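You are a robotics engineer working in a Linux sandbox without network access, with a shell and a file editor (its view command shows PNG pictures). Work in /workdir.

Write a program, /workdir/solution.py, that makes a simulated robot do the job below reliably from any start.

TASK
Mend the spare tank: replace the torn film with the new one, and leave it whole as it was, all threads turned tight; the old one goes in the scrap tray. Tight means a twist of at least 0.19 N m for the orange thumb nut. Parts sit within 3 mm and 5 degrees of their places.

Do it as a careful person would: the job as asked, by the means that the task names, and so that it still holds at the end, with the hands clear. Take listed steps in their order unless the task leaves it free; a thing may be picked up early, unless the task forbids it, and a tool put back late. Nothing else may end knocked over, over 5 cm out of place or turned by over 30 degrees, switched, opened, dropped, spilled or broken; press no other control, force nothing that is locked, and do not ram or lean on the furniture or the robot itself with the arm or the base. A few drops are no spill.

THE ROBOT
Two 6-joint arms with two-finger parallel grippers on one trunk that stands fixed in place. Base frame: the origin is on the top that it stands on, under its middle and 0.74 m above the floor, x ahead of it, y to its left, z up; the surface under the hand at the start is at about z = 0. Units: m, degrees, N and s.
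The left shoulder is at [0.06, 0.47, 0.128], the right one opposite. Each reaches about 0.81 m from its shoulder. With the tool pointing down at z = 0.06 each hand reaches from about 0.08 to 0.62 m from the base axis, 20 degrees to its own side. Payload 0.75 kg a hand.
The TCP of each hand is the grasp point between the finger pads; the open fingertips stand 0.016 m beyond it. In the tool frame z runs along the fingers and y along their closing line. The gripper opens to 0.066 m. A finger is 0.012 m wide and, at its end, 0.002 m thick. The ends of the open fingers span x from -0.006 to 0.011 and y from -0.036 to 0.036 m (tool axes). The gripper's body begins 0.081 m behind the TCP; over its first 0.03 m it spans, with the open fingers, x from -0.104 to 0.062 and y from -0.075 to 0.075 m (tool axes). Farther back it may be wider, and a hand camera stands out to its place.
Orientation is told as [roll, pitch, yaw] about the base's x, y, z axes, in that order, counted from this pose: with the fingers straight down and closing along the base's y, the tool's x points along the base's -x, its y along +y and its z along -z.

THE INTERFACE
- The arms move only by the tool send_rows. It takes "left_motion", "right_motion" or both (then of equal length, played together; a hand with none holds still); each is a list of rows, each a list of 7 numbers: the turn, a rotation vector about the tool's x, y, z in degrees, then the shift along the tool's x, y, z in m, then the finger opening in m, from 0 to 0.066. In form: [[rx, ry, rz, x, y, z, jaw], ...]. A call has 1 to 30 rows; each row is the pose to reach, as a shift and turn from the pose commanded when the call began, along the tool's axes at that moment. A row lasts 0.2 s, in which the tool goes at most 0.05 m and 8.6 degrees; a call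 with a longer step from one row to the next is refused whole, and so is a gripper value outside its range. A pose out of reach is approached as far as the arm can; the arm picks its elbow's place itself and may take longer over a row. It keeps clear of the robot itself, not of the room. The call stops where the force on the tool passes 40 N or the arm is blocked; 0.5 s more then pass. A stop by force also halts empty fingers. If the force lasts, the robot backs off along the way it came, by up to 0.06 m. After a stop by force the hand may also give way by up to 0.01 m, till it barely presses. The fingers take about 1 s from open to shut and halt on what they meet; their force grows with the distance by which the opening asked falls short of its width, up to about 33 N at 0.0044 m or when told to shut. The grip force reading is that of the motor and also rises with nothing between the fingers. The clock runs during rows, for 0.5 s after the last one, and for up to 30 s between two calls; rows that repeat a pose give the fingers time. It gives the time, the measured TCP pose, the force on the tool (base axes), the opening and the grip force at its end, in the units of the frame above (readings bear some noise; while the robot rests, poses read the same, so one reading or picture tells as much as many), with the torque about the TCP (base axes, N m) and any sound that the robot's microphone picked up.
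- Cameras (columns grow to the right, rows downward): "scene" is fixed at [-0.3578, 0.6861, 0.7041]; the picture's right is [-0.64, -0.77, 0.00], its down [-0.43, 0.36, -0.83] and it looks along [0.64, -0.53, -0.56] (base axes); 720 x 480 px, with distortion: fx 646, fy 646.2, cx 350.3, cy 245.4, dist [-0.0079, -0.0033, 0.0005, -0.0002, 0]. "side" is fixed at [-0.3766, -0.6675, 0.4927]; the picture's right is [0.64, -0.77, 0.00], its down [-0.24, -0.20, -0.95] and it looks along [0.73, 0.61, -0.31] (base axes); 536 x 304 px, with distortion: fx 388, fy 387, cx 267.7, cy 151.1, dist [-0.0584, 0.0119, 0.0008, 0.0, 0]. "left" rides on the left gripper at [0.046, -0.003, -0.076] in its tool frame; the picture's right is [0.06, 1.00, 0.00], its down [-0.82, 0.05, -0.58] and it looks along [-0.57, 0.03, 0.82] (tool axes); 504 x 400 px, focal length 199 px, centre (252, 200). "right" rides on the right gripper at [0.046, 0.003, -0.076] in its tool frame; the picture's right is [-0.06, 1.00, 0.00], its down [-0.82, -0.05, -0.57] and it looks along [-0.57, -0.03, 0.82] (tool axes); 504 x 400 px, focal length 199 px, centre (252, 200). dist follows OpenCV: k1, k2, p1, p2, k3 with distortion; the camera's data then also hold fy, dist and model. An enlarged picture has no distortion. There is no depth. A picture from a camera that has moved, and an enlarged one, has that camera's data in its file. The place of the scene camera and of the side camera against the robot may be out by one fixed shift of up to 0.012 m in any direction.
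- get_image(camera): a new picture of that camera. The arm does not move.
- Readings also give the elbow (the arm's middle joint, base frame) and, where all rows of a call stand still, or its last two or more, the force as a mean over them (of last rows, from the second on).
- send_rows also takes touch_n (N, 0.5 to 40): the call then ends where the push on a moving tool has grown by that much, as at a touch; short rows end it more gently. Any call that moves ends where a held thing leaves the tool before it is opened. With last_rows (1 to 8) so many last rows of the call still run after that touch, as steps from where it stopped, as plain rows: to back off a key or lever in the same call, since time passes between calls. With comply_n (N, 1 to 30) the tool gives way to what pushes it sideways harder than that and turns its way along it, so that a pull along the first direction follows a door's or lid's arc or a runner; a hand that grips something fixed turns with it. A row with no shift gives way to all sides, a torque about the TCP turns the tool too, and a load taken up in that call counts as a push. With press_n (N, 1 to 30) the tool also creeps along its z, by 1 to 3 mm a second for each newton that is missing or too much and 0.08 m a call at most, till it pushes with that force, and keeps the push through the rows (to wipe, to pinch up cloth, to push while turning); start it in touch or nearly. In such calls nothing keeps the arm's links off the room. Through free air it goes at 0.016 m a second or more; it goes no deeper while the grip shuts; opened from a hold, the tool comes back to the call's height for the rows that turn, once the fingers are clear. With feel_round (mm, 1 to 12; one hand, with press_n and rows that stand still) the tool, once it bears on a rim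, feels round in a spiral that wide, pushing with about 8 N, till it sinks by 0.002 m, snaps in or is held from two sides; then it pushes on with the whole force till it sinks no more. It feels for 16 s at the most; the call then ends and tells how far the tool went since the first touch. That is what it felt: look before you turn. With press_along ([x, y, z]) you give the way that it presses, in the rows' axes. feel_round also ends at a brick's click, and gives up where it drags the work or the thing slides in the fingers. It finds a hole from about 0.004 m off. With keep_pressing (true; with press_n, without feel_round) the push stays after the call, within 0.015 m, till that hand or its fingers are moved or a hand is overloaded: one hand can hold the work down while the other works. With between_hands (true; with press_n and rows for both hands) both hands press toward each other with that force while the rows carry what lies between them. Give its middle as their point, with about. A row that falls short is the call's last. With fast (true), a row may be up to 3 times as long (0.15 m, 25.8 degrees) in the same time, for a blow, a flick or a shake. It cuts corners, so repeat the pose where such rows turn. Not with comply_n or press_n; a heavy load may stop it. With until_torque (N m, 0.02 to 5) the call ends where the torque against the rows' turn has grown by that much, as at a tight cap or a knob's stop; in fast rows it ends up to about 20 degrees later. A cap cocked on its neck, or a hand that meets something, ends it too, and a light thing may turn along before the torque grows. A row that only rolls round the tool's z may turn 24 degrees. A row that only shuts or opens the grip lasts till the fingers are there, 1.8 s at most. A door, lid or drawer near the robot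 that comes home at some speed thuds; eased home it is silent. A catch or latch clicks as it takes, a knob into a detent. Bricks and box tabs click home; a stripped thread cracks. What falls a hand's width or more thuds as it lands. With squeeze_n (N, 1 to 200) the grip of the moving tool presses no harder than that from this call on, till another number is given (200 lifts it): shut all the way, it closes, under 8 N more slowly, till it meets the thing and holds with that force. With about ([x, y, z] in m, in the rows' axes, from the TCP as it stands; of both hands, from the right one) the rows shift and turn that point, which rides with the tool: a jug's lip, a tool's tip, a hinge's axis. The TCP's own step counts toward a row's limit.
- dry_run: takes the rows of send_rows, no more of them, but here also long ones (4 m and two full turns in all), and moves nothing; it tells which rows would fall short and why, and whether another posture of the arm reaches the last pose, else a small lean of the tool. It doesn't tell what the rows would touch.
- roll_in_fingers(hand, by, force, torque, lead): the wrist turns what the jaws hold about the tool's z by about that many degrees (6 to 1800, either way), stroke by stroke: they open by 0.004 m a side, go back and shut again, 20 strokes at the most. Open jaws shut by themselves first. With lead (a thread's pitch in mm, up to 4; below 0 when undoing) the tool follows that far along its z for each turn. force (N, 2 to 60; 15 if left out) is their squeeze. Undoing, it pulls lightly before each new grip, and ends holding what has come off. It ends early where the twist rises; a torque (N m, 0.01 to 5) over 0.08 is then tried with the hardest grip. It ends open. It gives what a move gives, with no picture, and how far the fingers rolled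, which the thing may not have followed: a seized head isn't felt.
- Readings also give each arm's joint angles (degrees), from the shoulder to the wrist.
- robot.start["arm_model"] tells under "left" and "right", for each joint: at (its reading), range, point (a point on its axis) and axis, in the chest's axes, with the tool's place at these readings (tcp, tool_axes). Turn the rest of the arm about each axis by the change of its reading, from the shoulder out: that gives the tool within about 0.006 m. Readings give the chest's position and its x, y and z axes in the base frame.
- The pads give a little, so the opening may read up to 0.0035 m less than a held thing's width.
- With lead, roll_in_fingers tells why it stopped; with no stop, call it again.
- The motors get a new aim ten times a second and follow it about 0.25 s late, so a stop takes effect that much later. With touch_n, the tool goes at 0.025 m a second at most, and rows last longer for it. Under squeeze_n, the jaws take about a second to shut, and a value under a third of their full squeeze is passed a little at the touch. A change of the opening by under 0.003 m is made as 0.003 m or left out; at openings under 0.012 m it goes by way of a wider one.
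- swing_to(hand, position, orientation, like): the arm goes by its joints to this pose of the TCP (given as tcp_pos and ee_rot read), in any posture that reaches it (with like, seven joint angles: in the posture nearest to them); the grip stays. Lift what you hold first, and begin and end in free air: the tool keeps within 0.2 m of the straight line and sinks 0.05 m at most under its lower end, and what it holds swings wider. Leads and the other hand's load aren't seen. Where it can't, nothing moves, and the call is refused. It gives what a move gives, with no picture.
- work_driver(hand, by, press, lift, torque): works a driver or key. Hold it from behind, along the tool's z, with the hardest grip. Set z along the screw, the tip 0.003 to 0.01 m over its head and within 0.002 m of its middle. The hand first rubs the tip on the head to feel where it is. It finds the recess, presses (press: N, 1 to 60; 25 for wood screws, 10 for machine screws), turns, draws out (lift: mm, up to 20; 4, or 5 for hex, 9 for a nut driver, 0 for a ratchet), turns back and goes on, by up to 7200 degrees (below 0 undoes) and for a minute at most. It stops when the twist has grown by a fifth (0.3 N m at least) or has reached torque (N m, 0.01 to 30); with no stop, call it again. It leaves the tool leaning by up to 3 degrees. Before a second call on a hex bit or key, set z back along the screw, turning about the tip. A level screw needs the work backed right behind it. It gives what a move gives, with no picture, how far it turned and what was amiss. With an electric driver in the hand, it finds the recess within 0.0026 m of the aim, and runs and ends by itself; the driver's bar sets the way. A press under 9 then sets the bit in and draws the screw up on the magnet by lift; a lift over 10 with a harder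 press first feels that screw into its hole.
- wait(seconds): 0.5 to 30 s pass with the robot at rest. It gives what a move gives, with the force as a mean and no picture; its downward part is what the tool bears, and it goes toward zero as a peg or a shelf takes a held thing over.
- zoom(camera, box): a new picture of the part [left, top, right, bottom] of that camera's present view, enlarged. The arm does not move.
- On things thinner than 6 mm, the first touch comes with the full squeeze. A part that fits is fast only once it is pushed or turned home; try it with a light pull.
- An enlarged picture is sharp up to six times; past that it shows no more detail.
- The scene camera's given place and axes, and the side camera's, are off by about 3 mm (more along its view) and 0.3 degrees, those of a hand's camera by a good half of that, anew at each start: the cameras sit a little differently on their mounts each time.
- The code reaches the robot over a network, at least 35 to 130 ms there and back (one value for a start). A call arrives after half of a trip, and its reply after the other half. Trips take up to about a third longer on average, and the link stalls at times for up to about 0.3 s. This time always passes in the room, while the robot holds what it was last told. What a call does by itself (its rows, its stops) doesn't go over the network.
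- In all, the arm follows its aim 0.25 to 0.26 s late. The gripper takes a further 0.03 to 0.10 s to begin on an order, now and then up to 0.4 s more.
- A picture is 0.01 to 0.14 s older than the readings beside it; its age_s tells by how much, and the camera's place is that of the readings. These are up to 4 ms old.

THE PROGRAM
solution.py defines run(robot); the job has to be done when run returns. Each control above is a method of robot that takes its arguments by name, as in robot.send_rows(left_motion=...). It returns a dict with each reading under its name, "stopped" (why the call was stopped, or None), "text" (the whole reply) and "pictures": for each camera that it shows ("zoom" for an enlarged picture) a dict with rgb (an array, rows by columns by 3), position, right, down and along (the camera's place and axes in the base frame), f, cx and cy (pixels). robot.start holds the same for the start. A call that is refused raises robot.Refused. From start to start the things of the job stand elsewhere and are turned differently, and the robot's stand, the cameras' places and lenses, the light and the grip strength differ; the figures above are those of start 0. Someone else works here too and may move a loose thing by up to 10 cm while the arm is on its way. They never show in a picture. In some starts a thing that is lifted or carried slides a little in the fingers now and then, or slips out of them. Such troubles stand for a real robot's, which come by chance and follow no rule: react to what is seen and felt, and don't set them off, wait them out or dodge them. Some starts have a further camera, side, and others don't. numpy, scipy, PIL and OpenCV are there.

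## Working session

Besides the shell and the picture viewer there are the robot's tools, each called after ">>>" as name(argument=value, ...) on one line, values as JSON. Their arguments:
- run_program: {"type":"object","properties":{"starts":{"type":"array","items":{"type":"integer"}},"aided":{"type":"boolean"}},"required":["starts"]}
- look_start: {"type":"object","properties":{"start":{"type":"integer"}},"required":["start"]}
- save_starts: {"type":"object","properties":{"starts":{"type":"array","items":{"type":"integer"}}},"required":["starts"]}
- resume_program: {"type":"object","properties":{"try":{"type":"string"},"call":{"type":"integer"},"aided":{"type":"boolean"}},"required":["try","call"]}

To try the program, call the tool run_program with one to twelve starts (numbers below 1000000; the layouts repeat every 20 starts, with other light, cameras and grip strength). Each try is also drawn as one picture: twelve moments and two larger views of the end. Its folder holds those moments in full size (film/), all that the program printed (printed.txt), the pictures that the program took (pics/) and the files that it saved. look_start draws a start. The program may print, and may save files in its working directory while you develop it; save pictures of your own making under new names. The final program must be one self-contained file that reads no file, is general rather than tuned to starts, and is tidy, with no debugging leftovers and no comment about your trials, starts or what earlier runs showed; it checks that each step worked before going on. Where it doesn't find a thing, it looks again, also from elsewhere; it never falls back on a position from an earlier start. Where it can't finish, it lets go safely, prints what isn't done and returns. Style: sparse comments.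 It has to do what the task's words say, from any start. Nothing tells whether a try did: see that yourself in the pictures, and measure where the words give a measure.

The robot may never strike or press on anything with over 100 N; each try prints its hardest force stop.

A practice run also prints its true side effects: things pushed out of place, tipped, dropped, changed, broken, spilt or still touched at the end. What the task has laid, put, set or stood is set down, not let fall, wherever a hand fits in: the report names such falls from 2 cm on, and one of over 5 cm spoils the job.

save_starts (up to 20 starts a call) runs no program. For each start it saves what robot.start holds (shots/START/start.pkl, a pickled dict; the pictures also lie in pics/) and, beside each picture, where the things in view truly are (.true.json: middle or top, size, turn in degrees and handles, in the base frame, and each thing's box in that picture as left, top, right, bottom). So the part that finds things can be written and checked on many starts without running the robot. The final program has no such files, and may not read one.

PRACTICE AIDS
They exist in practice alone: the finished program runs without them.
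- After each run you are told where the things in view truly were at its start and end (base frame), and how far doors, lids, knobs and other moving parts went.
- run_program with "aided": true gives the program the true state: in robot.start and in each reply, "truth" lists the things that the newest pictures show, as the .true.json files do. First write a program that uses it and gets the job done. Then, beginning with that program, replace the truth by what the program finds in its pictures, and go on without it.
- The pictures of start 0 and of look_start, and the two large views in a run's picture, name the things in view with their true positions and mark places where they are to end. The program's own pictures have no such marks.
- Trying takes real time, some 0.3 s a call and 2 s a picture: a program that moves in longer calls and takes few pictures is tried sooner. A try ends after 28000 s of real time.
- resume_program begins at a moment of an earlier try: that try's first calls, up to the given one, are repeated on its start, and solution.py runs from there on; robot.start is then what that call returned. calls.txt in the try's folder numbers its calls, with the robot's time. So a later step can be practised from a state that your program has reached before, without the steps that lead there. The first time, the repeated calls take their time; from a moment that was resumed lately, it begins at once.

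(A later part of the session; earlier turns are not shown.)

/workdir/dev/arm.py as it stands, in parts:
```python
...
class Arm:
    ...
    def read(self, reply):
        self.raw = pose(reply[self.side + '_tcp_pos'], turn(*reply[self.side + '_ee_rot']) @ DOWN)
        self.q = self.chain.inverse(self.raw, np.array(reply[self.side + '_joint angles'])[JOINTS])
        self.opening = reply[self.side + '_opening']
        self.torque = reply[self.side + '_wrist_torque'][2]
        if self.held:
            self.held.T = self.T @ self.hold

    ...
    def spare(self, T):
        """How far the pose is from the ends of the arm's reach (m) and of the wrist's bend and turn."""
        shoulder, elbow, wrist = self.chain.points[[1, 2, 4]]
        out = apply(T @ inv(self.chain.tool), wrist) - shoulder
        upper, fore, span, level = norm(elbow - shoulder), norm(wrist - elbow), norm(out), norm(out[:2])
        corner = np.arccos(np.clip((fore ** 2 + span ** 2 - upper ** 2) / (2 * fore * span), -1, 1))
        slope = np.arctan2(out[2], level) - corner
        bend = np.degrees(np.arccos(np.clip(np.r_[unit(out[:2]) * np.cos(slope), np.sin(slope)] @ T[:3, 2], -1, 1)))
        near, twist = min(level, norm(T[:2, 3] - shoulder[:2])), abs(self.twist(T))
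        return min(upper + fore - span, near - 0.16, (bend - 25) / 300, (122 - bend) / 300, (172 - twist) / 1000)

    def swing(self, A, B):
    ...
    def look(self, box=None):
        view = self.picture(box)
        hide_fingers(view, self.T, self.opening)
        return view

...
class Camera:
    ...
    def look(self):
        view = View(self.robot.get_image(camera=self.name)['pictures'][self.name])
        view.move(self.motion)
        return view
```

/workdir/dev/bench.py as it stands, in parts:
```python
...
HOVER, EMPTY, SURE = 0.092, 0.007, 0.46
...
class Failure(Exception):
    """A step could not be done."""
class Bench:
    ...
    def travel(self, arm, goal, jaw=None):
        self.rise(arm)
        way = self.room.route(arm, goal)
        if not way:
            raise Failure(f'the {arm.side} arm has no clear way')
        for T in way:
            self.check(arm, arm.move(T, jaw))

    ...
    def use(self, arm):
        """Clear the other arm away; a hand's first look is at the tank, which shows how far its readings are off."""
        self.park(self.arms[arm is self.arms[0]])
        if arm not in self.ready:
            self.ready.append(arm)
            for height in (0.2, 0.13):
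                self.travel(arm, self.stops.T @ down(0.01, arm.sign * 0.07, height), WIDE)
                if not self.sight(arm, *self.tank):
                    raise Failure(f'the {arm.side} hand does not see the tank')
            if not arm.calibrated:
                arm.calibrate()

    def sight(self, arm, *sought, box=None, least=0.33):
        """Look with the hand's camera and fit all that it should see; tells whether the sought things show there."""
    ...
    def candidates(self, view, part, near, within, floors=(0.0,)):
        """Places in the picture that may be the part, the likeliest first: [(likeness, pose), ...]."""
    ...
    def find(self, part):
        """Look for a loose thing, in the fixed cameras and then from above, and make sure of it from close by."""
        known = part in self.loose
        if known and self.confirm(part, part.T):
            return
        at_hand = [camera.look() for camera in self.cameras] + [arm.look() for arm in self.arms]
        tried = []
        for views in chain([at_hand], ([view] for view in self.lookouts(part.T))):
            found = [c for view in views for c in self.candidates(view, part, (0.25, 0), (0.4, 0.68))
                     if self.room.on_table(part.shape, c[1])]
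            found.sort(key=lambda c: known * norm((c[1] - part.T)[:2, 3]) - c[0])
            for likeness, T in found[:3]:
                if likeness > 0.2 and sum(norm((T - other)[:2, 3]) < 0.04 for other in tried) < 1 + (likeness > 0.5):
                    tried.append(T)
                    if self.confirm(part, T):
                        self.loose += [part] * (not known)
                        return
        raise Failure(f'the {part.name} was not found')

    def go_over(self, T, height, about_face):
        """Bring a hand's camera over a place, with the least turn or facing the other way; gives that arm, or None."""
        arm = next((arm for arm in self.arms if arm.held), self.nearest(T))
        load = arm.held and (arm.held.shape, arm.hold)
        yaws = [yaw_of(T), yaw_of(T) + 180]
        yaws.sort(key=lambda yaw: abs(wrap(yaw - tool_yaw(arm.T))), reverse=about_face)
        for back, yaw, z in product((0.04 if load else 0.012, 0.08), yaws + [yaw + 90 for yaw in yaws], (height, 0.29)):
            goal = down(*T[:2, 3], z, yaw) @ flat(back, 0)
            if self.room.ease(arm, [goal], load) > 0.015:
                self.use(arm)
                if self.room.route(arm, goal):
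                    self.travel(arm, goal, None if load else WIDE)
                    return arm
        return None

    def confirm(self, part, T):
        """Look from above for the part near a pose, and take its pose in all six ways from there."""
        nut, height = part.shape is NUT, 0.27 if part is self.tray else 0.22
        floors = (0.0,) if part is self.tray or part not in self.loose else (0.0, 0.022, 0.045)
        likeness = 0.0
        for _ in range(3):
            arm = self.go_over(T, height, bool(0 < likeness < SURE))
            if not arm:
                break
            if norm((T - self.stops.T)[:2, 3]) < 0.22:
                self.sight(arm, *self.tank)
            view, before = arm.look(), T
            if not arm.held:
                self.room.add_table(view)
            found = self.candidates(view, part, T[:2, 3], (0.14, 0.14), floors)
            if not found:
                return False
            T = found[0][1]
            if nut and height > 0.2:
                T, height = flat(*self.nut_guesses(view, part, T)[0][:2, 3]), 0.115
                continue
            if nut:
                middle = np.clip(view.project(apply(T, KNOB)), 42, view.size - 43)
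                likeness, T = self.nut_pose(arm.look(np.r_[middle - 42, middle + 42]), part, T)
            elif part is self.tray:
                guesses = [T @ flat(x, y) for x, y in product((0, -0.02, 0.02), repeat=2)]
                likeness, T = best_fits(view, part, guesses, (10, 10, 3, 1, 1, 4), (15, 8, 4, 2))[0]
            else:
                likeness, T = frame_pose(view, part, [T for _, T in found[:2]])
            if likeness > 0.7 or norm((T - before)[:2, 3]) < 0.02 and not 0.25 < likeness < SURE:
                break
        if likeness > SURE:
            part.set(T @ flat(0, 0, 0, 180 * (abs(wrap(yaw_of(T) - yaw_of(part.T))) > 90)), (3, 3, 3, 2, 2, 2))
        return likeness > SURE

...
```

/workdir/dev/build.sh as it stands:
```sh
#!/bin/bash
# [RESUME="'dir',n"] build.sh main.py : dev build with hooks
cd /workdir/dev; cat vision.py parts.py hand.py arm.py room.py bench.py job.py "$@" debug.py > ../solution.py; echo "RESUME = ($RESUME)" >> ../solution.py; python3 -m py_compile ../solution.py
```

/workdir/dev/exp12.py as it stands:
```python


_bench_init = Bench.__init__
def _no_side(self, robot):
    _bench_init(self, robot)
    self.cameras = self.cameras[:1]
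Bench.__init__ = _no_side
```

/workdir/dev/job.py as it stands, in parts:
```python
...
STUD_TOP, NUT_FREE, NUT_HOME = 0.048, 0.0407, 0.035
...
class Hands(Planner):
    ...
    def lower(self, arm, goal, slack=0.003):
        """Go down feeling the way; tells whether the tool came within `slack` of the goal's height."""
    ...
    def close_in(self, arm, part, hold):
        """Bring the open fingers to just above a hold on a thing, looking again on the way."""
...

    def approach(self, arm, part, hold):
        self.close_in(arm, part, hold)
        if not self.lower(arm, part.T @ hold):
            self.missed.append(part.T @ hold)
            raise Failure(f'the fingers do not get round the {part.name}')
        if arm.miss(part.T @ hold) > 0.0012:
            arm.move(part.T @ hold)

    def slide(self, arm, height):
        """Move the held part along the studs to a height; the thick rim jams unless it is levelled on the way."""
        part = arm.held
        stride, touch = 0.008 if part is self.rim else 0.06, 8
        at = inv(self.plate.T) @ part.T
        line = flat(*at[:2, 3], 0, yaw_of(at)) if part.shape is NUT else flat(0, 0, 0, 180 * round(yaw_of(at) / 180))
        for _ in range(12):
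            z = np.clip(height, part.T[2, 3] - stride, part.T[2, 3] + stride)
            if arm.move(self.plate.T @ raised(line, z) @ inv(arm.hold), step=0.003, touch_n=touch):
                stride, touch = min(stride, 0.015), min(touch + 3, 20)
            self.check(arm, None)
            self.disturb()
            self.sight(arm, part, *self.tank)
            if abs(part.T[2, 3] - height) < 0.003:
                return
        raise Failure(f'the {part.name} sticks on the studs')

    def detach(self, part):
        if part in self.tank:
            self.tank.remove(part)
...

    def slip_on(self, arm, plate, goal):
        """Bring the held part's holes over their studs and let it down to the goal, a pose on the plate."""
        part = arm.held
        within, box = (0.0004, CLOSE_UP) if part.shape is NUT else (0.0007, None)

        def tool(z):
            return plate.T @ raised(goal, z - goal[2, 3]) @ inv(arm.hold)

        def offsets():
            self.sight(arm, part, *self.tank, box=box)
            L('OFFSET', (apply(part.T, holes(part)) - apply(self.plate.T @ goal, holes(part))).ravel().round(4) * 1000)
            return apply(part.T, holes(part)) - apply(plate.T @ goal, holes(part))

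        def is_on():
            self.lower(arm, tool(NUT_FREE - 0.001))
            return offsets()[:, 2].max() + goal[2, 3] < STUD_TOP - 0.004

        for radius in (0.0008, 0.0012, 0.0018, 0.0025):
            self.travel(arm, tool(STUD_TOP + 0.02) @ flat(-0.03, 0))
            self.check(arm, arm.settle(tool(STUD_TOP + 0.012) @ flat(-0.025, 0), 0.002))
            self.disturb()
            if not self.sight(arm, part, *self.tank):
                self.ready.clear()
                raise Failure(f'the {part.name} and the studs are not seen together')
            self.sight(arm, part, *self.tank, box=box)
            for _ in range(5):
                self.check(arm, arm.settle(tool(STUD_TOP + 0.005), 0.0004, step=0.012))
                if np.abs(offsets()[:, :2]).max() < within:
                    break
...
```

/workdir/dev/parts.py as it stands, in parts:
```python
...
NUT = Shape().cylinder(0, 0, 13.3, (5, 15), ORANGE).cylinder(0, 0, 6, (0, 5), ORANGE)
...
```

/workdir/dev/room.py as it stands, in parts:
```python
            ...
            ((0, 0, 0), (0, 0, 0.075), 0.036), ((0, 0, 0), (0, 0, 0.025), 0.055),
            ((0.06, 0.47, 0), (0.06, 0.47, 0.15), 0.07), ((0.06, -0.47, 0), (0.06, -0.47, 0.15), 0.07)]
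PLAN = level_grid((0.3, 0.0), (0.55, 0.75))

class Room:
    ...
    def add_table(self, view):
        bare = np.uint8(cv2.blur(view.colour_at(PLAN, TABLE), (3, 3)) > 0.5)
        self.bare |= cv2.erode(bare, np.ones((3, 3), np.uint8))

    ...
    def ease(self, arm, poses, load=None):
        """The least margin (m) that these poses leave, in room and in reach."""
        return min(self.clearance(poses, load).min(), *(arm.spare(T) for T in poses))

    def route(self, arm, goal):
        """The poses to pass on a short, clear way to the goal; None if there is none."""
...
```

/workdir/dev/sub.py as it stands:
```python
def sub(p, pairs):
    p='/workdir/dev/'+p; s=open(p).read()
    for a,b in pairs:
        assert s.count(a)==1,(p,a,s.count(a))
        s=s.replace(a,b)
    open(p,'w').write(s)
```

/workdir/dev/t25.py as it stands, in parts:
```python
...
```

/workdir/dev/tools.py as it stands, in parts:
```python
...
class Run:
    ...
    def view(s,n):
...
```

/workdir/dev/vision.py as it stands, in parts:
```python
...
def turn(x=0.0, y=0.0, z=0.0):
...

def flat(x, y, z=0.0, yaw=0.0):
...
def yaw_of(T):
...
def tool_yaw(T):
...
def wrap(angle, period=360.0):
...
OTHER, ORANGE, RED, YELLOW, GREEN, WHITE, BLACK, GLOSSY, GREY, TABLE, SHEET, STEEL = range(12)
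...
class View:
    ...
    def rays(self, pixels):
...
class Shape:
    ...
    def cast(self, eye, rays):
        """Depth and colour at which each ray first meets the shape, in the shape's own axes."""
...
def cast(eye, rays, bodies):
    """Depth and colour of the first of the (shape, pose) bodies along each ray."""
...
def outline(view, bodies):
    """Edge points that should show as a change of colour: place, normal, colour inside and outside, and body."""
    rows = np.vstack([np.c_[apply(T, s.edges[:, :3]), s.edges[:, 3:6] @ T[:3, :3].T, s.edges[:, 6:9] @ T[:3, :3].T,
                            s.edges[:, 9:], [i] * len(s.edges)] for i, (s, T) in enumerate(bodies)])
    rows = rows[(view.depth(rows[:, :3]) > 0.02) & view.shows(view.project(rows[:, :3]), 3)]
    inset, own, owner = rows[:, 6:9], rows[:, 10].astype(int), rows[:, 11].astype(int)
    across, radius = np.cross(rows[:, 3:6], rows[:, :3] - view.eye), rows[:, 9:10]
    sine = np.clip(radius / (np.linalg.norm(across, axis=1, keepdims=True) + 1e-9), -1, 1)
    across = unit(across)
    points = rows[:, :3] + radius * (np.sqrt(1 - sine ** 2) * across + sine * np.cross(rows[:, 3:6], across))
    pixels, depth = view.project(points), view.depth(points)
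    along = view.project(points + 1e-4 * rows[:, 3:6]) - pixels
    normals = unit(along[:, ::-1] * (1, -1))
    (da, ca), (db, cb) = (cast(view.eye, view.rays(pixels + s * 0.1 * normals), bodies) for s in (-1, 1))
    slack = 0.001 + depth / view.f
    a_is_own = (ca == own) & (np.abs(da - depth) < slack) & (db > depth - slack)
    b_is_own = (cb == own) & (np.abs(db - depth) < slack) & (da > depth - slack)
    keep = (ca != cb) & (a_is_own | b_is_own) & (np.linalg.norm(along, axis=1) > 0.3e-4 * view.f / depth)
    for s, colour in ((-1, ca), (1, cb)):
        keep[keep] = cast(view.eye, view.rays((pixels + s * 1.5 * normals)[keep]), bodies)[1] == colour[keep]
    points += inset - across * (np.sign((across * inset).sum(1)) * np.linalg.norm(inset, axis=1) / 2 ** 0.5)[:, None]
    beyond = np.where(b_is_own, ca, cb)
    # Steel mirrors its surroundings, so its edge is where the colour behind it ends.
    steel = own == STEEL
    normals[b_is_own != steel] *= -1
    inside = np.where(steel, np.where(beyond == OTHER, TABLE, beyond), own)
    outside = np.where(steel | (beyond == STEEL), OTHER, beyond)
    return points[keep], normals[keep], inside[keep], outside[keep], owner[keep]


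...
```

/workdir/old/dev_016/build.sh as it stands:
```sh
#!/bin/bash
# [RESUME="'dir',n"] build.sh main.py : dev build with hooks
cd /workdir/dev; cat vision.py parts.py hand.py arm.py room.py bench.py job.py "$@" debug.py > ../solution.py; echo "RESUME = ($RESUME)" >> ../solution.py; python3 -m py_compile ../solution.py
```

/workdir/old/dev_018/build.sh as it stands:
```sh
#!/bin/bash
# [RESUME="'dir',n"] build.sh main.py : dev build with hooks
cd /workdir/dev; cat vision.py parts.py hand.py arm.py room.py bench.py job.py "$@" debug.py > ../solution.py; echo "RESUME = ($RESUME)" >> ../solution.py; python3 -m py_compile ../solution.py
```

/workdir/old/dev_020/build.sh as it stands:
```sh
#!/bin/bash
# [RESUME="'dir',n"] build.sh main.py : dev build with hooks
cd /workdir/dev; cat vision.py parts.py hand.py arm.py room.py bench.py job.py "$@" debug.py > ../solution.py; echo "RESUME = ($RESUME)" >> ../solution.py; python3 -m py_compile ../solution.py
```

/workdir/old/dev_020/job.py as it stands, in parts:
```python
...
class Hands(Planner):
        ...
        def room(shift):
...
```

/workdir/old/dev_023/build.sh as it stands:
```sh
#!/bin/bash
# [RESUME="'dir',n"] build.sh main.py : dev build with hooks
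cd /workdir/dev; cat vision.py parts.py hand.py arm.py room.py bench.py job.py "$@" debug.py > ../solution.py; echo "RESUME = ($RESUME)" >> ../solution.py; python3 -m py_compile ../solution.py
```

View /tmp/a.jpg

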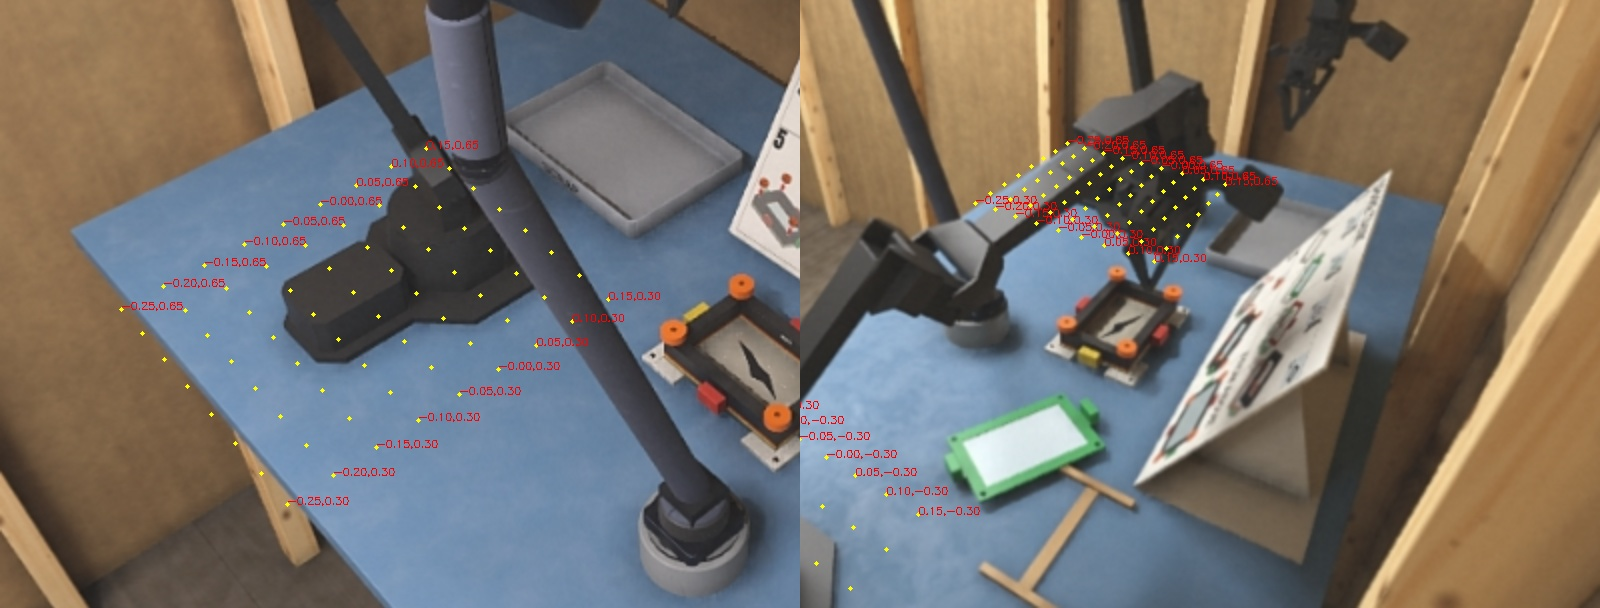

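```bash
cd /workdir; cp -r dev old/dev_029; python3 - <<'EOF'
exec(open('/workdir/dev/sub.py').read())
sub('vision.py',[("""        keep[keep] = cast(view.eye, view.rays((pixels + s * 1.5 * normals)[keep]), bodies)[1] == colour[keep]
""","""        further = cast(view.eye, view.rays((pixels + s * 1.5 * normals)[keep]), bodies)[1]
        keep[keep] = (further == colour[keep]) | ((colour == STEEL) & (own != STEEL))[keep] & (further != own[keep])
""")])
sub('arm.py',[("""        \"\"\"How far the pose is from the ends of the arm's reach (m) and of the wrist's bend and turn.\"\"\"
""","""        \"\"\"How far the pose is (m) from the ends of the arm's reach, of the wrist's bend and turn, and of its side.\"\"\"
"""),
("""        return min(upper + fore - span, near - 0.16, (bend - 25) / 300, (122 - bend) / 300, (172 - twist) / 1000)
""","""        own_side = max(T[0, 3] - 0.03, self.sign * T[1, 3] + 0.04)
        return min(upper + fore - span, near - 0.16, own_side, (bend - 25) / 300, (122 - bend) / 300,
                   (172 - twist) / 1000)
""")])
sub('room.py',[("""            ((0.06, 0.47, 0), (0.06, 0.47, 0.15), 0.07), ((0.06, -0.47, 0), (0.06, -0.47, 0.15), 0.07)]
""","""            *(((0.06, y, 0), (0.06, y, 0.15), 0.07) for y in (-0.47, 0.47)),
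            *(((0.06, y, 0), (-0.09, y, 0), 0.085) for y in (-0.47, 0.47))]
""")])
sub('bench.py',[("""                    raise Failure(f'the {arm.side} hand does not see the tank')
""","""                    raise Failure(f'the {arm.side} hand does not see the tank')
                self.room.add_table(arm.look())
"""),
("self.candidates(view, part, (0.25, 0), (0.4, 0.68))","self.candidates(view, part, (0.2, 0), (0.45, 0.68))"),
("""        yaws = [yaw_of(T), yaw_of(T) + 180]
        yaws.sort(key=lambda yaw: abs(wrap(yaw - tool_yaw(arm.T))), reverse=about_face)
        for back, yaw, z in product((0.04 if load else 0.012, 0.08), yaws + [yaw + 90 for yaw in yaws], (height, 0.29)):
""","""        least = tool_yaw(arm.T) + wrap(yaw_of(T) - tool_yaw(arm.T), 180)
        yaws = least + np.array((180, 90, 270, 0) if about_face else (0, 180, 90, 270))
        for back, yaw, z in product((0.04 if load else 0.012, 0.08), yaws, (height, 0.29)):
"""),
("""        likeness = 0.0
        for _ in range(3):
            arm = self.go_over(T, height, bool(0 < likeness < SURE))
""","""        likeness, about_face = 0.0, False
        for _ in range(4):
            arm = self.go_over(T, height, about_face)
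"""),
("""            if not found:
                return False
            T = found[0][1]
""","""            if not found and about_face:
                return False
            # Glare can wash a thing out, but not from both sides.
            about_face = not found
            if about_face:
                continue
            T = found[0][1]
"""),
("""                break
        if likeness > SURE:
""","""                break
            about_face = likeness < SURE
        if likeness > SURE:
""")])
sub('job.py',[("""    def approach(self, arm, part, hold):
        self.close_in(arm, part, hold)
        if not self.lower(arm, part.T @ hold):
            self.missed.append(part.T @ hold)
            raise Failure(f'the fingers do not get round the {part.name}')
""","""    def approach(self, arm, part, hold):
        try:
            self.close_in(arm, part, hold)
            if not self.lower(arm, part.T @ hold):
                raise Failure(f'the fingers do not get round the {part.name}')
        except Failure:
            self.missed.append(part.T @ hold)
            raise
"""),
("""        for _ in range(12):
            z = np.clip(""","""        passed = [arm.T[2, 3]]
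        for _ in range(12):
            z = np.clip("""),
("""            if abs(part.T[2, 3] - height) < 0.003:
                return
""","""            if abs(part.T[2, 3] - height) < 0.003:
                return
            passed.append(arm.T[2, 3])
            if len(passed) > 3 and abs(passed[-1] - passed[-4]) < 0.002:
                break
"""),
("""    def slip_on(self, arm, plate, goal):
""","""    def look_past(self, arm, tool):
        \"\"\"Look at the tank from above a pose, where the frame in the hand hides less of it.\"\"\"
        for inward in (0.03 * np.sign(arm.hold[1, 3]), 0):
            above = tool @ flat(0.04, inward, -0.05)
            if self.room.ease(arm, [above], (arm.held.shape, arm.hold)) > 0.02 and self.room.route(arm, above):
                self.travel(arm, above)
                self.sight(arm, *self.tank)
                return

    def slip_on(self, arm, plate, goal):
"""),
("""        for radius in (0.0008, 0.0012, 0.0018, 0.0025):
""","""        for radius in (0.0008, 0.0012, 0.0018, 0.0025):
            if part.shape is not NUT:
                self.look_past(arm, tool(STUD_TOP))
""")])
EOF
cat dev/sub.py; python3 dev/final.py
```

```text
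def sub(p, pairs):
    p='/workdir/dev/'+p; s=open(p).read()
    for a,b in pairs:
        assert s.count(a)==1,(p,a,s.count(a))
        s=s.replace(a,b)
    open(p,'w').write(s)
unused []
undefined set()
1768 lines; longest 120 ; over 120: 0 ; over 130: 0
```

```bash
cd /workdir; dev/build.sh exp12.py; rm -rf runs/018_* runs/021_*/pics runs/022_*/pics; df -h /workdir | tail -1
```

```text
/dev/vda        252G  9.1G   73G  12% /
```

>>> run_program(starts=[302,5324,305,307,310,311,312,313,314,315,1320,2321], aided=true)

```text
start 302: the program ran to its end; ended at 1373 s after 696 calls; force stops 0; side effects: none; picture: runs/030_start302/film.png
truly, at the start (base frame, m): new film middle [0.195, -0.148, 0.014], turned 61.0 degrees; red gasket middle [0.19, 0.11, 0.021], turned -90.0 degrees; black tank rim middle [0.19, 0.11, 0.025], turned -90.0 degrees; orange thumb nut middle [0.141, 0.186, 0.042], turned -90.0 degrees; orange thumb nut middle [0.141, 0.035, 0.042], turned -90.0 degrees; orange thumb nut middle [0.238, 0.186, 0.042], turned -90.0 degrees; orange thumb nut middle [0.238, 0.035, 0.042], turned -90.0 degrees; torn film middle [0.19, 0.11, 0.018], turned -90.0 degrees; scrap top [0.315, 0.48, 0.004], turned -90.0 degrees; leaflet middle [0.424, 0.082, 0.133], turned -87.0 degrees; steel bottom plate middle [0.19, 0.11, 0.024], turned -90.0 degrees; scrap tray middle [0.315, 0.48, 0.015], turned -90.0 degrees; wooden rest middle [0.3, -0.23, 0.004], turned -90.0 degrees
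truly, at the end (base frame, m): new film middle [0.19, 0.111, 0.018], turned 90.0 degrees; red gasket middle [0.19, 0.111, 0.021], turned -90.0 degrees; black tank rim middle [0.19, 0.11, 0.025], turned -90.0 degrees; orange thumb nut middle [0.141, 0.186, 0.042], turned 171.0 degrees; orange thumb nut middle [0.141, 0.035, 0.042], turned -159.0 degrees; orange thumb nut middle [0.238, 0.186, 0.042], turned -126.0 degrees; orange thumb nut middle [0.238, 0.035, 0.042], turned -105.0 degrees; torn film middle [0.316, 0.481, 0.014], turned -90.0 degrees; scrap top [0.315, 0.48, 0.004], turned -90.0 degrees; wooden rest middle [0.3, -0.23, 0.004], turned -90.0 degrees; scrap tray middle [0.315, 0.48, 0.015], turned -90.0 degrees; steel bottom plate middle [0.189, 0.111, 0.024], turned -90.0 degrees; leaflet middle [0.424, 0.082, 0.133], turned -87.0 degrees
The tank is mended and the torn film lies in the scrap tray.

start 5324: the program ran to its end; ended at 1678 s after 922 calls; force stops 0; side effects: none; picture: runs/030_start5324/film.png
truly, at the start (base frame, m): new film middle [0.258, -0.429, 0.017], turned 95.0 degrees; red gasket middle [0.14, 0.01, 0.021], turned -90.0 degrees; black tank rim middle [0.14, 0.01, 0.025], turned -90.0 degrees; orange thumb nut middle [0.091, 0.086, 0.042], turned -90.0 degrees; orange thumb nut middle [0.092, -0.065, 0.042], turned -90.0 degrees; orange thumb nut middle [0.188, 0.086, 0.042], turned -90.0 degrees; orange thumb nut middle [0.189, -0.065, 0.042], turned -90.0 degrees; torn film middle [0.14, 0.01, 0.018], turned -90.0 degrees; scrap top [0.265, 0.38, 0.004], turned -90.0 degrees; leaflet middle [0.379, -0.009, 0.133], turned -94.0 degrees; steel bottom plate middle [0.14, 0.01, 0.024],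 turned -90.0 degrees; wooden rest middle [0.25, -0.33, 0.004], turned -90.0 degrees; scrap tray middle [0.265, 0.38, 0.015], turned -90.0 degrees
truly, at the end (base frame, m): new film middle [0.14, 0.01, 0.018], turned 90.0 degrees; red gasket middle [0.14, 0.01, 0.021], turned -90.0 degrees; black tank rim middle [0.141, 0.01, 0.025], turned -90.0 degrees; orange thumb nut middle [0.092, 0.086, 0.042], turned -110.0 degrees; orange thumb nut middle [0.091, -0.065, 0.042], turned -36.0 degrees; orange thumb nut middle [0.189, 0.085, 0.042], turned -80.0 degrees; orange thumb nut middle [0.188, -0.066, 0.042], turned -161.0 degrees; torn film middle [0.266, 0.379, 0.014], turned -91.0 degrees; scrap top [0.265, 0.38, 0.004], turned -90.0 degrees; wooden rest middle [0.25, -0.33, 0.004], turned -90.0 degrees; scrap tray middle [0.265, 0.38, 0.015], turned -90.0 degrees; leaflet middle [0.379, -0.009, 0.133], turned -94.0 degrees; steel bottom plate middle [0.14, 0.01, 0.024], turned -90.0 degrees
Trying again: the nut is not where it was.
The tank is mended and the torn film lies in the scrap tray.

start 305: the program ran to its end; ended at 1376 s after 730 calls; force stops 0; side effects: none; picture: runs/030_start305/film.png
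truly, at the start (base frame, m): new film middle [0.051, -0.244, 0.01], turned 167.0 degrees; red gasket middle [0.14, -0.04, 0.021], turned -90.0 degrees; black tank rim middle [0.14, -0.04, 0.025], turned -90.0 degrees; orange thumb nut middle [0.091, 0.036, 0.042], turned -90.0 degrees; orange thumb nut middle [0.092, -0.115, 0.042], turned -90.0 degrees; orange thumb nut middle [0.188, 0.036, 0.042], turned -90.0 degrees; orange thumb nut middle [0.189, -0.115, 0.042], turned -90.0 degrees; torn film middle [0.14, -0.04, 0.018], turned -90.0 degrees; scrap top [0.265, 0.33, 0.004], turned -90.0 degrees; leaflet middle [0.401, -0.053, 0.133], turned -93.0 degrees; wooden rest middle [0.25, -0.38, 0.004], turned -90.0 degrees; steel bottom plate middle [0.14, -0.04, 0.024], turned -90.0 degrees; scrap tray middle [0.265, 0.33, 0.015], turned -90.0 degrees
truly, at the end (base frame, m): new film middle [0.14, -0.04, 0.018], turned 90.0 degrees; red gasket middle [0.139, -0.04, 0.021], turned -90.0 degrees; black tank rim middle [0.139, -0.041, 0.025], turned -90.0 degrees; orange thumb nut middle [0.092, 0.035, 0.042], turned -97.0 degrees; orange thumb nut middle [0.091, -0.116, 0.042], turned -51.0 degrees; orange thumb nut middle [0.189, 0.035, 0.042], turned -80.0 degrees; orange thumb nut middle [0.188, -0.116, 0.042], turned 19.0 degrees; torn film middle [0.267, 0.324, 0.014], turned -89.0 degrees; scrap top [0.265, 0.33, 0.004], turned -90.0 degrees; scrap tray middle [0.265, 0.33, 0.015], turned -90.0 degrees; wooden rest middle [0.25, -0.38, 0.004], turned -90.0 degrees; steel bottom plate middle [0.14, -0.04, 0.024], turned -90.0 degrees; leaflet middle [0.401, -0.053, 0.133], turned -93.0 degrees
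The tank is mended and the torn film lies in the scrap tray.

start 307: the program ran to its end; ended at 1405 s after 792 calls; force stops 0; side effects: none; picture: runs/030_start307/film.png
truly, at the start (base frame, m): new film middle [0.288, -0.283, 0.018], turned -75.0 degrees; red gasket middle [0.24, 0.11, 0.021], turned -90.0 degrees; black tank rim middle [0.24, 0.11, 0.025], turned -90.0 degrees; orange thumb nut middle [0.191, 0.186, 0.042], turned -90.0 degrees; orange thumb nut middle [0.191, 0.035, 0.042], turned -90.0 degrees; orange thumb nut middle [0.288, 0.186, 0.042], turned -90.0 degrees; orange thumb nut middle [0.288, 0.035, 0.042], turned -90.0 degrees; torn film middle [0.24, 0.11, 0.018], turned -90.0 degrees; scrap top [0.365, 0.48, 0.004], turned -90.0 degrees; leaflet middle [0.463, 0.113, 0.133], turned -91.0 degrees; steel bottom plate middle [0.24, 0.11, 0.024], turned -90.0 degrees; wooden rest middle [0.324, -0.296, 0.004], turned -109.0 degrees; scrap tray middle [0.365, 0.48, 0.015], turned -90.0 degrees
truly, at the end (base frame, m): new film middle [0.239, 0.112, 0.018], turned -90.0 degrees; red gasket middle [0.239, 0.111, 0.021], turned -91.0 degrees; black tank rim middle [0.239, 0.111, 0.025], turned -90.0 degrees; orange thumb nut middle [0.191, 0.186, 0.042], turned -148.0 degrees; orange thumb nut middle [0.191, 0.035, 0.042], turned -150.0 degrees; orange thumb nut middle [0.288, 0.186, 0.042], turned -146.0 degrees; orange thumb nut middle [0.288, 0.035, 0.042], turned -146.0 degrees; torn film middle [0.365, 0.476, 0.014], turned -91.0 degrees; scrap top [0.365, 0.48, 0.004], turned -90.0 degrees; wooden rest middle [0.324, -0.296, 0.004], turned -109.0 degrees; scrap tray middle [0.365, 0.48, 0.015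], turned -90.0 degrees; steel bottom plate middle [0.239, 0.111, 0.024], turned -90.0 degrees; leaflet middle [0.463, 0.113, 0.133], turned -91.0 degrees
The tank is mended and the torn film lies in the scrap tray.

start 310: the program ran to its end; ended at 1501 s after 820 calls; force stops 0; side effects: none; picture: runs/030_start310/film.png
truly, at the start (base frame, m): new film middle [0.366, -0.274, 0.018], turned 106.0 degrees; red gasket middle [0.24, 0.06, 0.021], turned -90.0 degrees; black tank rim middle [0.24, 0.06, 0.025], turned -90.0 degrees; orange thumb nut middle [0.191, 0.136, 0.042], turned -90.0 degrees; orange thumb nut middle [0.192, -0.015, 0.042], turned -90.0 degrees; orange thumb nut middle [0.288, 0.136, 0.042], turned -90.0 degrees; orange thumb nut middle [0.289, -0.015, 0.042], turned -90.0 degrees; torn film middle [0.24, 0.06, 0.018], turned -90.0 degrees; scrap top [0.365, 0.43, 0.004], turned -90.0 degrees; leaflet middle [0.444, 0.068, 0.133], turned -91.0 degrees; wooden rest middle [0.322, -0.277, 0.004], turned -83.0 degrees; steel bottom plate middle [0.24, 0.06, 0.024], turned -90.0 degrees; scrap tray middle [0.365, 0.43, 0.015], turned -90.0 degrees
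truly, at the end (base frame, m): new film middle [0.24, 0.059, 0.018], turned 89.0 degrees; red gasket middle [0.24, 0.06, 0.021], turned -90.0 degrees; black tank rim middle [0.24, 0.06, 0.025], turned -90.0 degrees; orange thumb nut middle [0.192, 0.136, 0.042], turned -95.0 degrees; orange thumb nut middle [0.191, -0.015, 0.042], turned -107.0 degrees; orange thumb nut middle [0.289, 0.135, 0.042], turned -82.0 degrees; orange thumb nut middle [0.288, -0.016, 0.042], turned 144.0 degrees; torn film middle [0.365, 0.428, 0.014], turned -90.0 degrees; scrap top [0.365, 0.43, 0.004], turned -90.0 degrees; wooden rest middle [0.322, -0.277, 0.004], turned -83.0 degrees; scrap tray middle [0.365, 0.43, 0.015], turned -90.0 degrees; steel bottom plate middle [0.24, 0.06, 0.024], turned -90.0 degrees; leaflet middle [0.444, 0.068, 0.133], turned -91.0 degrees
The tank is mended and the torn film lies in the scrap tray.

start 311: the program ran to its end; ended at 1353 s after 744 calls; force stops 0; side effects: none; picture: runs/030_start311/film.png
truly, at the start (base frame, m): new film middle [0.144, -0.212, 0.01], turned 172.0 degrees; red gasket middle [0.24, 0.06, 0.021], turned -90.0 degrees; black tank rim middle [0.24, 0.06, 0.025], turned -90.0 degrees; orange thumb nut middle [0.191, 0.136, 0.042], turned -90.0 degrees; orange thumb nut middle [0.192, -0.015, 0.042], turned -90.0 degrees; orange thumb nut middle [0.288, 0.136, 0.042], turned -90.0 degrees; orange thumb nut middle [0.289, -0.015, 0.042], turned -90.0 degrees; torn film middle [0.24, 0.06, 0.018], turned -90.0 degrees; scrap top [0.365, 0.43, 0.004], turned -90.0 degrees; leaflet middle [0.503, 0.06, 0.133], turned -90.0 degrees; scrap tray middle [0.365, 0.43, 0.015], turned -90.0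 degrees; steel bottom plate middle [0.24, 0.06, 0.024], turned -90.0 degrees; wooden rest middle [0.35, -0.28, 0.004], turned -90.0 degrees
truly, at the end (base frame, m): new film middle [0.241, 0.061, 0.018], turned 90.0 degrees; red gasket middle [0.241, 0.061, 0.021], turned -90.0 degrees; black tank rim middle [0.241, 0.061, 0.025], turned -90.0 degrees; orange thumb nut middle [0.192, 0.136, 0.042], turned -83.0 degrees; orange thumb nut middle [0.191, -0.015, 0.042], turned -97.0 degrees; orange thumb nut middle [0.289, 0.135, 0.042], turned -105.0 degrees; orange thumb nut middle [0.288, -0.016, 0.042], turned -111.0 degrees; torn film middle [0.367, 0.433, 0.014], turned -89.0 degrees; scrap top [0.365, 0.43, 0.004], turned -90.0 degrees; wooden rest middle [0.35, -0.28, 0.004], turned -90.0 degrees; scrap tray middle [0.365, 0.43, 0.015], turned -90.0 degrees; steel bottom plate middle [0.24, 0.06, 0.024], turned -90.0 degrees; leaflet middle [0.503, 0.06, 0.133], turned -90.0 degrees
The tank is mended and the torn film lies in the scrap tray.

start 312: the program ran to its end; ended at 1509 s after 812 calls; force stops 0; side effects: none; picture: runs/030_start312/film.png
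truly, at the start (base frame, m): new film middle [0.227, -0.219, 0.01], turned 7.0 degrees; red gasket middle [0.29, 0.01, 0.021], turned -90.0 degrees; black tank rim middle [0.29, 0.01, 0.025], turned -90.0 degrees; orange thumb nut middle [0.241, 0.086, 0.042], turned -90.0 degrees; orange thumb nut middle [0.241, -0.065, 0.042], turned -90.0 degrees; orange thumb nut middle [0.338, 0.086, 0.042], turned -90.0 degrees; orange thumb nut middle [0.338, -0.065, 0.042], turned -90.0 degrees; torn film middle [0.29, 0.01, 0.018], turned -90.0 degrees; scrap top [0.415, 0.38, 0.004], turned -90.0 degrees; steel bottom plate middle [0.29, 0.01, 0.024], turned -90.0 degrees; leaflet middle [0.54, -0.019, 0.133], turned -87.0 degrees; scrap tray middle [0.415, 0.38, 0.015], turned -90.0 degrees; wooden rest middle [0.4, -0.33, 0.004], turned -90.0 degrees
truly, at the end (base frame, m): new film middle [0.29, 0.01, 0.018], turned -90.0 degrees; red gasket middle [0.291, 0.01, 0.021], turned -90.0 degrees; black tank rim middle [0.29, 0.009, 0.025], turned -90.0 degrees; orange thumb nut middle [0.242, 0.085, 0.042], turned -99.0 degrees; orange thumb nut middle [0.242, -0.066, 0.042], turned -104.0 degrees; orange thumb nut middle [0.339, 0.085, 0.042], turned -100.0 degrees; orange thumb nut middle [0.339, -0.066, 0.042], turned -142.0 degrees; torn film middle [0.416, 0.38, 0.014], turned -91.0 degrees; scrap top [0.415, 0.38, 0.004], turned -90.0 degrees; wooden rest middle [0.4, -0.33, 0.004], turned -90.0 degrees; scrap tray middle [0.415, 0.38, 0.015], turned -90.0 degrees; steel bottom plate middle [0.29, 0.009, 0.024], turned -90.0 degrees
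Trying again: the nut is not where it was.
The tank is mended and the torn film lies in the scrap tray.

start 313: the program ran to its end; ended at 1388 s after 695 calls; force stops 0; side effects: none; picture: runs/030_start313/film.png
truly, at the start (base frame, m): new film middle [0.418, -0.238, 0.018], turned 143.0 degrees; red gasket middle [0.29, 0.11, 0.021], turned -90.0 degrees; black tank rim middle [0.29, 0.11, 0.025], turned -90.0 degrees; orange thumb nut middle [0.241, 0.186, 0.042], turned -90.0 degrees; orange thumb nut middle [0.241, 0.035, 0.042], turned -90.0 degrees; orange thumb nut middle [0.338, 0.186, 0.042], turned -90.0 degrees; orange thumb nut middle [0.338, 0.035, 0.042], turned -90.0 degrees; torn film middle [0.29, 0.11, 0.018], turned -90.0 degrees; scrap top [0.415, 0.48, 0.004], turned -90.0 degrees; steel bottom plate middle [0.29, 0.11, 0.024], turned -90.0 degrees; leaflet middle [0.55, 0.111, 0.133], turned -92.0 degrees; wooden rest middle [0.4, -0.23, 0.004], turned -90.0 degrees; scrap tray middle [0.415, 0.48, 0.015], turned -90.0 degrees
truly, at the end (base frame, m): new film middle [0.289, 0.111, 0.018], turned 90.0 degrees; red gasket middle [0.289, 0.111, 0.021], turned -90.0 degrees; black tank rim middle [0.289, 0.111, 0.025], turned -90.0 degrees; orange thumb nut middle [0.241, 0.186, 0.042], turned -127.0 degrees; orange thumb nut middle [0.241, 0.035, 0.042], turned -101.0 degrees; orange thumb nut middle [0.338, 0.186, 0.042], turned -79.0 degrees; orange thumb nut middle [0.338, 0.035, 0.042], turned -149.0 degrees; torn film middle [0.415, 0.478, 0.014], turned -90.0 degrees; scrap top [0.415, 0.48, 0.004], turned -90.0 degrees; wooden rest middle [0.4, -0.23, 0.004], turned -90.0 degrees; scrap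 tray middle [0.415, 0.48, 0.015], turned -90.0 degrees; steel bottom plate middle [0.289, 0.111, 0.024], turned -90.0 degrees; leaflet middle [0.55, 0.111, 0.133], turned -92.0 degrees
The tank is mended and the torn film lies in the scrap tray.

start 314: the program ran to its end; ended at 1436 s after 775 calls; force stops 0; side effects: none; picture: runs/030_start314/film.png
truly, at the start (base frame, m): new film middle [0.152, -0.276, 0.01], turned -38.0 degrees; red gasket middle [0.19, 0.06, 0.021], turned -90.0 degrees; black tank rim middle [0.19, 0.06, 0.025], turned -90.0 degrees; orange thumb nut middle [0.141, 0.136, 0.042], turned -90.0 degrees; orange thumb nut middle [0.142, -0.015, 0.042], turned -90.0 degrees; orange thumb nut middle [0.238, 0.136, 0.042], turned -90.0 degrees; orange thumb nut middle [0.239, -0.015, 0.042], turned -90.0 degrees; torn film middle [0.19, 0.06, 0.018], turned -90.0 degrees; scrap top [0.315, 0.43, 0.004], turned -90.0 degrees; leaflet middle [0.451, 0.064, 0.133], turned -88.0 degrees; steel bottom plate middle [0.19, 0.06, 0.024], turned -90.0 degrees; wooden rest middle [0.3, -0.28, 0.004], turned -90.0 degrees; scrap tray middle [0.315, 0.43, 0.015], turned -90.0 degrees
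truly, at the end (base frame, m): new film middle [0.19, 0.061, 0.018], turned -90.0 degrees; red gasket middle [0.189, 0.06, 0.021], turned -90.0 degrees; black tank rim middle [0.19, 0.06, 0.025], turned -90.0 degrees; orange thumb nut middle [0.142, 0.136, 0.042], turned -146.0 degrees; orange thumb nut middle [0.141, -0.015, 0.042], turned -77.0 degrees; orange thumb nut middle [0.239, 0.135, 0.042], turned 98.0 degrees; orange thumb nut middle [0.238, -0.016, 0.042], turned -104.0 degrees; torn film middle [0.315, 0.433, 0.014], turned -88.0 degrees; scrap top [0.315, 0.43, 0.004], turned -90.0 degrees; wooden rest middle [0.3, -0.28, 0.004], turned -90.0 degrees; scrap tray middle [0.315, 0.43, 0.015], turned -90.0 degrees; steel bottom plate middle [0.19, 0.06, 0.024], turned -90.0 degrees; leaflet middle [0.451, 0.064, 0.133], turned -88.0 degrees
The tank is mended and the torn film lies in the scrap tray.

start 315: the program ran to its end; ended at 1373 s after 734 calls; force stops 0; side effects: none; picture: runs/030_start315/film.png
truly, at the start (base frame, m): new film middle [0.229, -0.33, 0.016], turned -29.0 degrees; red gasket middle [0.19, 0.06, 0.021], turned -90.0 degrees; black tank rim middle [0.19, 0.06, 0.025], turned -90.0 degrees; orange thumb nut middle [0.141, 0.136, 0.042], turned -90.0 degrees; orange thumb nut middle [0.142, -0.015, 0.042], turned -90.0 degrees; orange thumb nut middle [0.238, 0.136, 0.042], turned -90.0 degrees; orange thumb nut middle [0.239, -0.015, 0.042], turned -90.0 degrees; torn film middle [0.19, 0.06, 0.018], turned -90.0 degrees; scrap top [0.315, 0.43, 0.004], turned -90.0 degrees; leaflet middle [0.397, 0.045, 0.133], turned -97.0 degrees; wooden rest middle [0.315, -0.286, 0.004], turned -108.0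 degrees; scrap tray middle [0.315, 0.43, 0.015], turned -90.0 degrees; steel bottom plate middle [0.19, 0.06, 0.024], turned -90.0 degrees
truly, at the end (base frame, m): new film middle [0.191, 0.061, 0.018], turned -91.0 degrees; red gasket middle [0.189, 0.061, 0.021], turned -90.0 degrees; black tank rim middle [0.191, 0.06, 0.025], turned -90.0 degrees; orange thumb nut middle [0.142, 0.136, 0.042], turned -140.0 degrees; orange thumb nut middle [0.141, -0.015, 0.042], turned -154.0 degrees; orange thumb nut middle [0.239, 0.135, 0.042], turned -108.0 degrees; orange thumb nut middle [0.238, -0.016, 0.042], turned -145.0 degrees; torn film middle [0.31, 0.429, 0.014], turned -91.0 degrees; scrap top [0.315, 0.43, 0.004], turned -90.0 degrees; wooden rest middle [0.315, -0.286, 0.004], turned -108.0 degrees; scrap tray middle [0.315, 0.43, 0.015], turned -90.0 degrees; steel bottom plate middle [0.19, 0.06, 0.024], turned -90.0 degrees; leaflet middle [0.397, 0.045, 0.133], turned -97.0 degrees
Trying again: the nut is not where it was.
The tank is mended and the torn film lies in the scrap tray.

start 1320: the program ran to its end; ended at 1410 s after 734 calls; force stops 0; side effects: none; picture: runs/030_start1320/film.png
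truly, at the start (base frame, m): new film middle [0.47, -0.322, 0.01], turned 95.0 degrees; red gasket middle [0.24, 0.06, 0.021], turned -90.0 degrees; black tank rim middle [0.24, 0.06, 0.025], turned -90.0 degrees; orange thumb nut middle [0.191, 0.136, 0.042], turned -90.0 degrees; orange thumb nut middle [0.192, -0.015, 0.042], turned -90.0 degrees; orange thumb nut middle [0.288, 0.136, 0.042], turned -90.0 degrees; orange thumb nut middle [0.289, -0.015, 0.042], turned -90.0 degrees; torn film middle [0.24, 0.06, 0.018], turned -90.0 degrees; scrap top [0.365, 0.43, 0.004], turned -90.0 degrees; leaflet middle [0.449, 0.053, 0.133], turned -87.0 degrees; steel bottom plate middle [0.24, 0.06, 0.024], turned -90.0 degrees; wooden rest middle [0.35, -0.28, 0.004], turned -90.0 degrees; scrap tray middle [0.365, 0.43, 0.015], turned -90.0 degrees
truly, at the end (base frame, m): new film middle [0.241, 0.061, 0.018], turned 90.0 degrees; red gasket middle [0.24, 0.061, 0.021], turned -90.0 degrees; black tank rim middle [0.241, 0.061, 0.025], turned -90.0 degrees; orange thumb nut middle [0.192, 0.136, 0.042], turned -97.0 degrees; orange thumb nut middle [0.191, -0.015, 0.042], turned -77.0 degrees; orange thumb nut middle [0.289, 0.136, 0.042], turned -175.0 degrees; orange thumb nut middle [0.288, -0.015, 0.042], turned -144.0 degrees; torn film middle [0.37, 0.432, 0.014], turned -89.0 degrees; scrap top [0.365, 0.43, 0.004], turned -90.0 degrees; wooden rest middle [0.35, -0.28, 0.004], turned -90.0 degrees; scrap tray middle [0.365, 0.43, 0.015], turned -90.0 degrees; steel bottom plate middle [0.24, 0.06, 0.024], turned -90.0 degrees; leaflet middle [0.449, 0.053, 0.133], turned -87.0 degrees
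Trying again: the torn film slipped out of the fingers.
The tank is mended and the torn film lies in the scrap tray.

start 2321: the program ran to its end; ended at 1463 s after 761 calls; force stops 0; side effects: none; picture: runs/030_start2321/film.png
truly, at the start (base frame, m): new film middle [0.369, -0.35, 0.016], turned -167.0 degrees; red gasket middle [0.24, 0.01, 0.021], turned -90.0 degrees; black tank rim middle [0.24, 0.01, 0.025], turned -90.0 degrees; orange thumb nut middle [0.191, 0.086, 0.042], turned -90.0 degrees; orange thumb nut middle [0.191, -0.065, 0.042], turned -90.0 degrees; orange thumb nut middle [0.288, 0.086, 0.042], turned -90.0 degrees; orange thumb nut middle [0.288, -0.065, 0.042], turned -90.0 degrees; torn film middle [0.24, 0.01, 0.018], turned -90.0 degrees; scrap top [0.365, 0.38, 0.004], turned -90.0 degrees; leaflet middle [0.496, -0.011, 0.133], turned -94.0 degrees; steel bottom plate middle [0.24, 0.01, 0.024], turned -90.0 degrees; wooden rest middle [0.35, -0.33, 0.004], turned -90.0 degrees; scrap tray middle [0.365, 0.38, 0.015], turned -90.0 degrees
truly, at the end (base frame, m): new film middle [0.239, 0.01, 0.018], turned -90.0 degrees; red gasket middle [0.24, 0.01, 0.021], turned -90.0 degrees; black tank rim middle [0.24, 0.009, 0.025], turned -90.0 degrees; orange thumb nut middle [0.192, 0.086, 0.042], turned -128.0 degrees; orange thumb nut middle [0.191, -0.065, 0.042], turned -106.0 degrees; orange thumb nut middle [0.289, 0.085, 0.042], turned -159.0 degrees; orange thumb nut middle [0.288, -0.066, 0.042], turned -88.0 degrees; torn film middle [0.367, 0.38, 0.014], turned -89.0 degrees; scrap top [0.365, 0.38, 0.004], turned -90.0 degrees; wooden rest middle [0.35, -0.33, 0.004], turned -90.0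 degrees; scrap tray middle [0.365, 0.38, 0.015], turned -90.0 degrees; steel bottom plate middle [0.24, 0.01, 0.024], turned -90.0 degrees
Trying again: the nut and the studs are not seen together.
The tank is mended and the torn film lies in the scrap tray.
```

```bash
cd /workdir; python3 dev/t25.py 030; python3 dev/ev.py 030 2>&1 | cut -c1-220 | head -40; grep -n "TROUBLE" runs/030_start*/log.txt | cut -c1-150
```

```text
30_start1320 new 3 | gas 2 | rim 3 | nut 3 | nut 4 | nut 2 | nut 5
30_start2321 new 2 | gas 5 | rim 3 | nut 2 | nut 6 | nut 2 | nut 4
030_start302 new 3 | gas 2 | rim 2 | nut 6 | nut 5 | nut 2 | nut 2
030_start305 new 2 | gas 4 | rim 5 | nut 3 | nut 4 | nut 5 | nut 2
030_start307 new 5 | gas 2 | rim 3 | nut 2 | nut 6 | nut 4 | nut 4
030_start310 new 4 | gas 6 | rim 4 | nut 2 | nut 6 | nut 5 | nut 13s
030_start311 new 2 | gas 6 | rim 4 | nut 6 | nut 3 | nut 3 | nut 2
030_start312 new 3 | gas 3 | rim 2 | nut 3 | nut 2 | nut 6 | nut 6
030_start313 new 2 | gas 2 | rim 3 | nut 4 | nut 2 | nut 3s | nut 2
030_start314 new 3 | gas 3 | rim 3 | nut 2 | nut 3 | nut 6 | nut 6
030_start315 new 6s | gas 4 | rim 3 | nut 3 | nut 6 | nut 4s | nut 6
30_start5324 new 11ss F19 | gas 7s F18 | rim 3 | nut 6 | nut 4 | nut 6 | nut 2
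0_start1320 237 SLIP left w12 [241. 156.  50.] slide<take | stopped in row 8 (left hand): the held thing left the tool; the commanded pose is now the measured one
30_start312 597 MOVED orange thumb nut [172.  16.   8. -87.   0.] nearest old [146.  88.   8. -83.   0.] settle<close_in
30_start315 639 MOVED orange thumb nut [ 160.  -85.    8. -125.    0.] nearest old [ 145. -115.    8.  -80.    0.] settle<close_in
0_start5324 570 MOVED orange thumb nut [ -13.   81.    8. -142.    0.] nearest old [ -49.  132.    8. -142.    0.] travel<close_in
runs/030_start1320/log.txt:438:[237 545s] TROUBLE the torn film slipped out of the fingers
runs/030_start2321/log.txt:743:[404 793s] TROUBLE the nut and the studs are not seen together
runs/030_start312/log.txt:1242:[601 1154s] TROUBLE the nut is not where it was
runs/030_start315/log.txt:1216:[642 1202s] TROUBLE the nut is not where it was
runs/030_start5324/log.txt:1106:[571 1064s] TROUBLE the nut is not where it was
```

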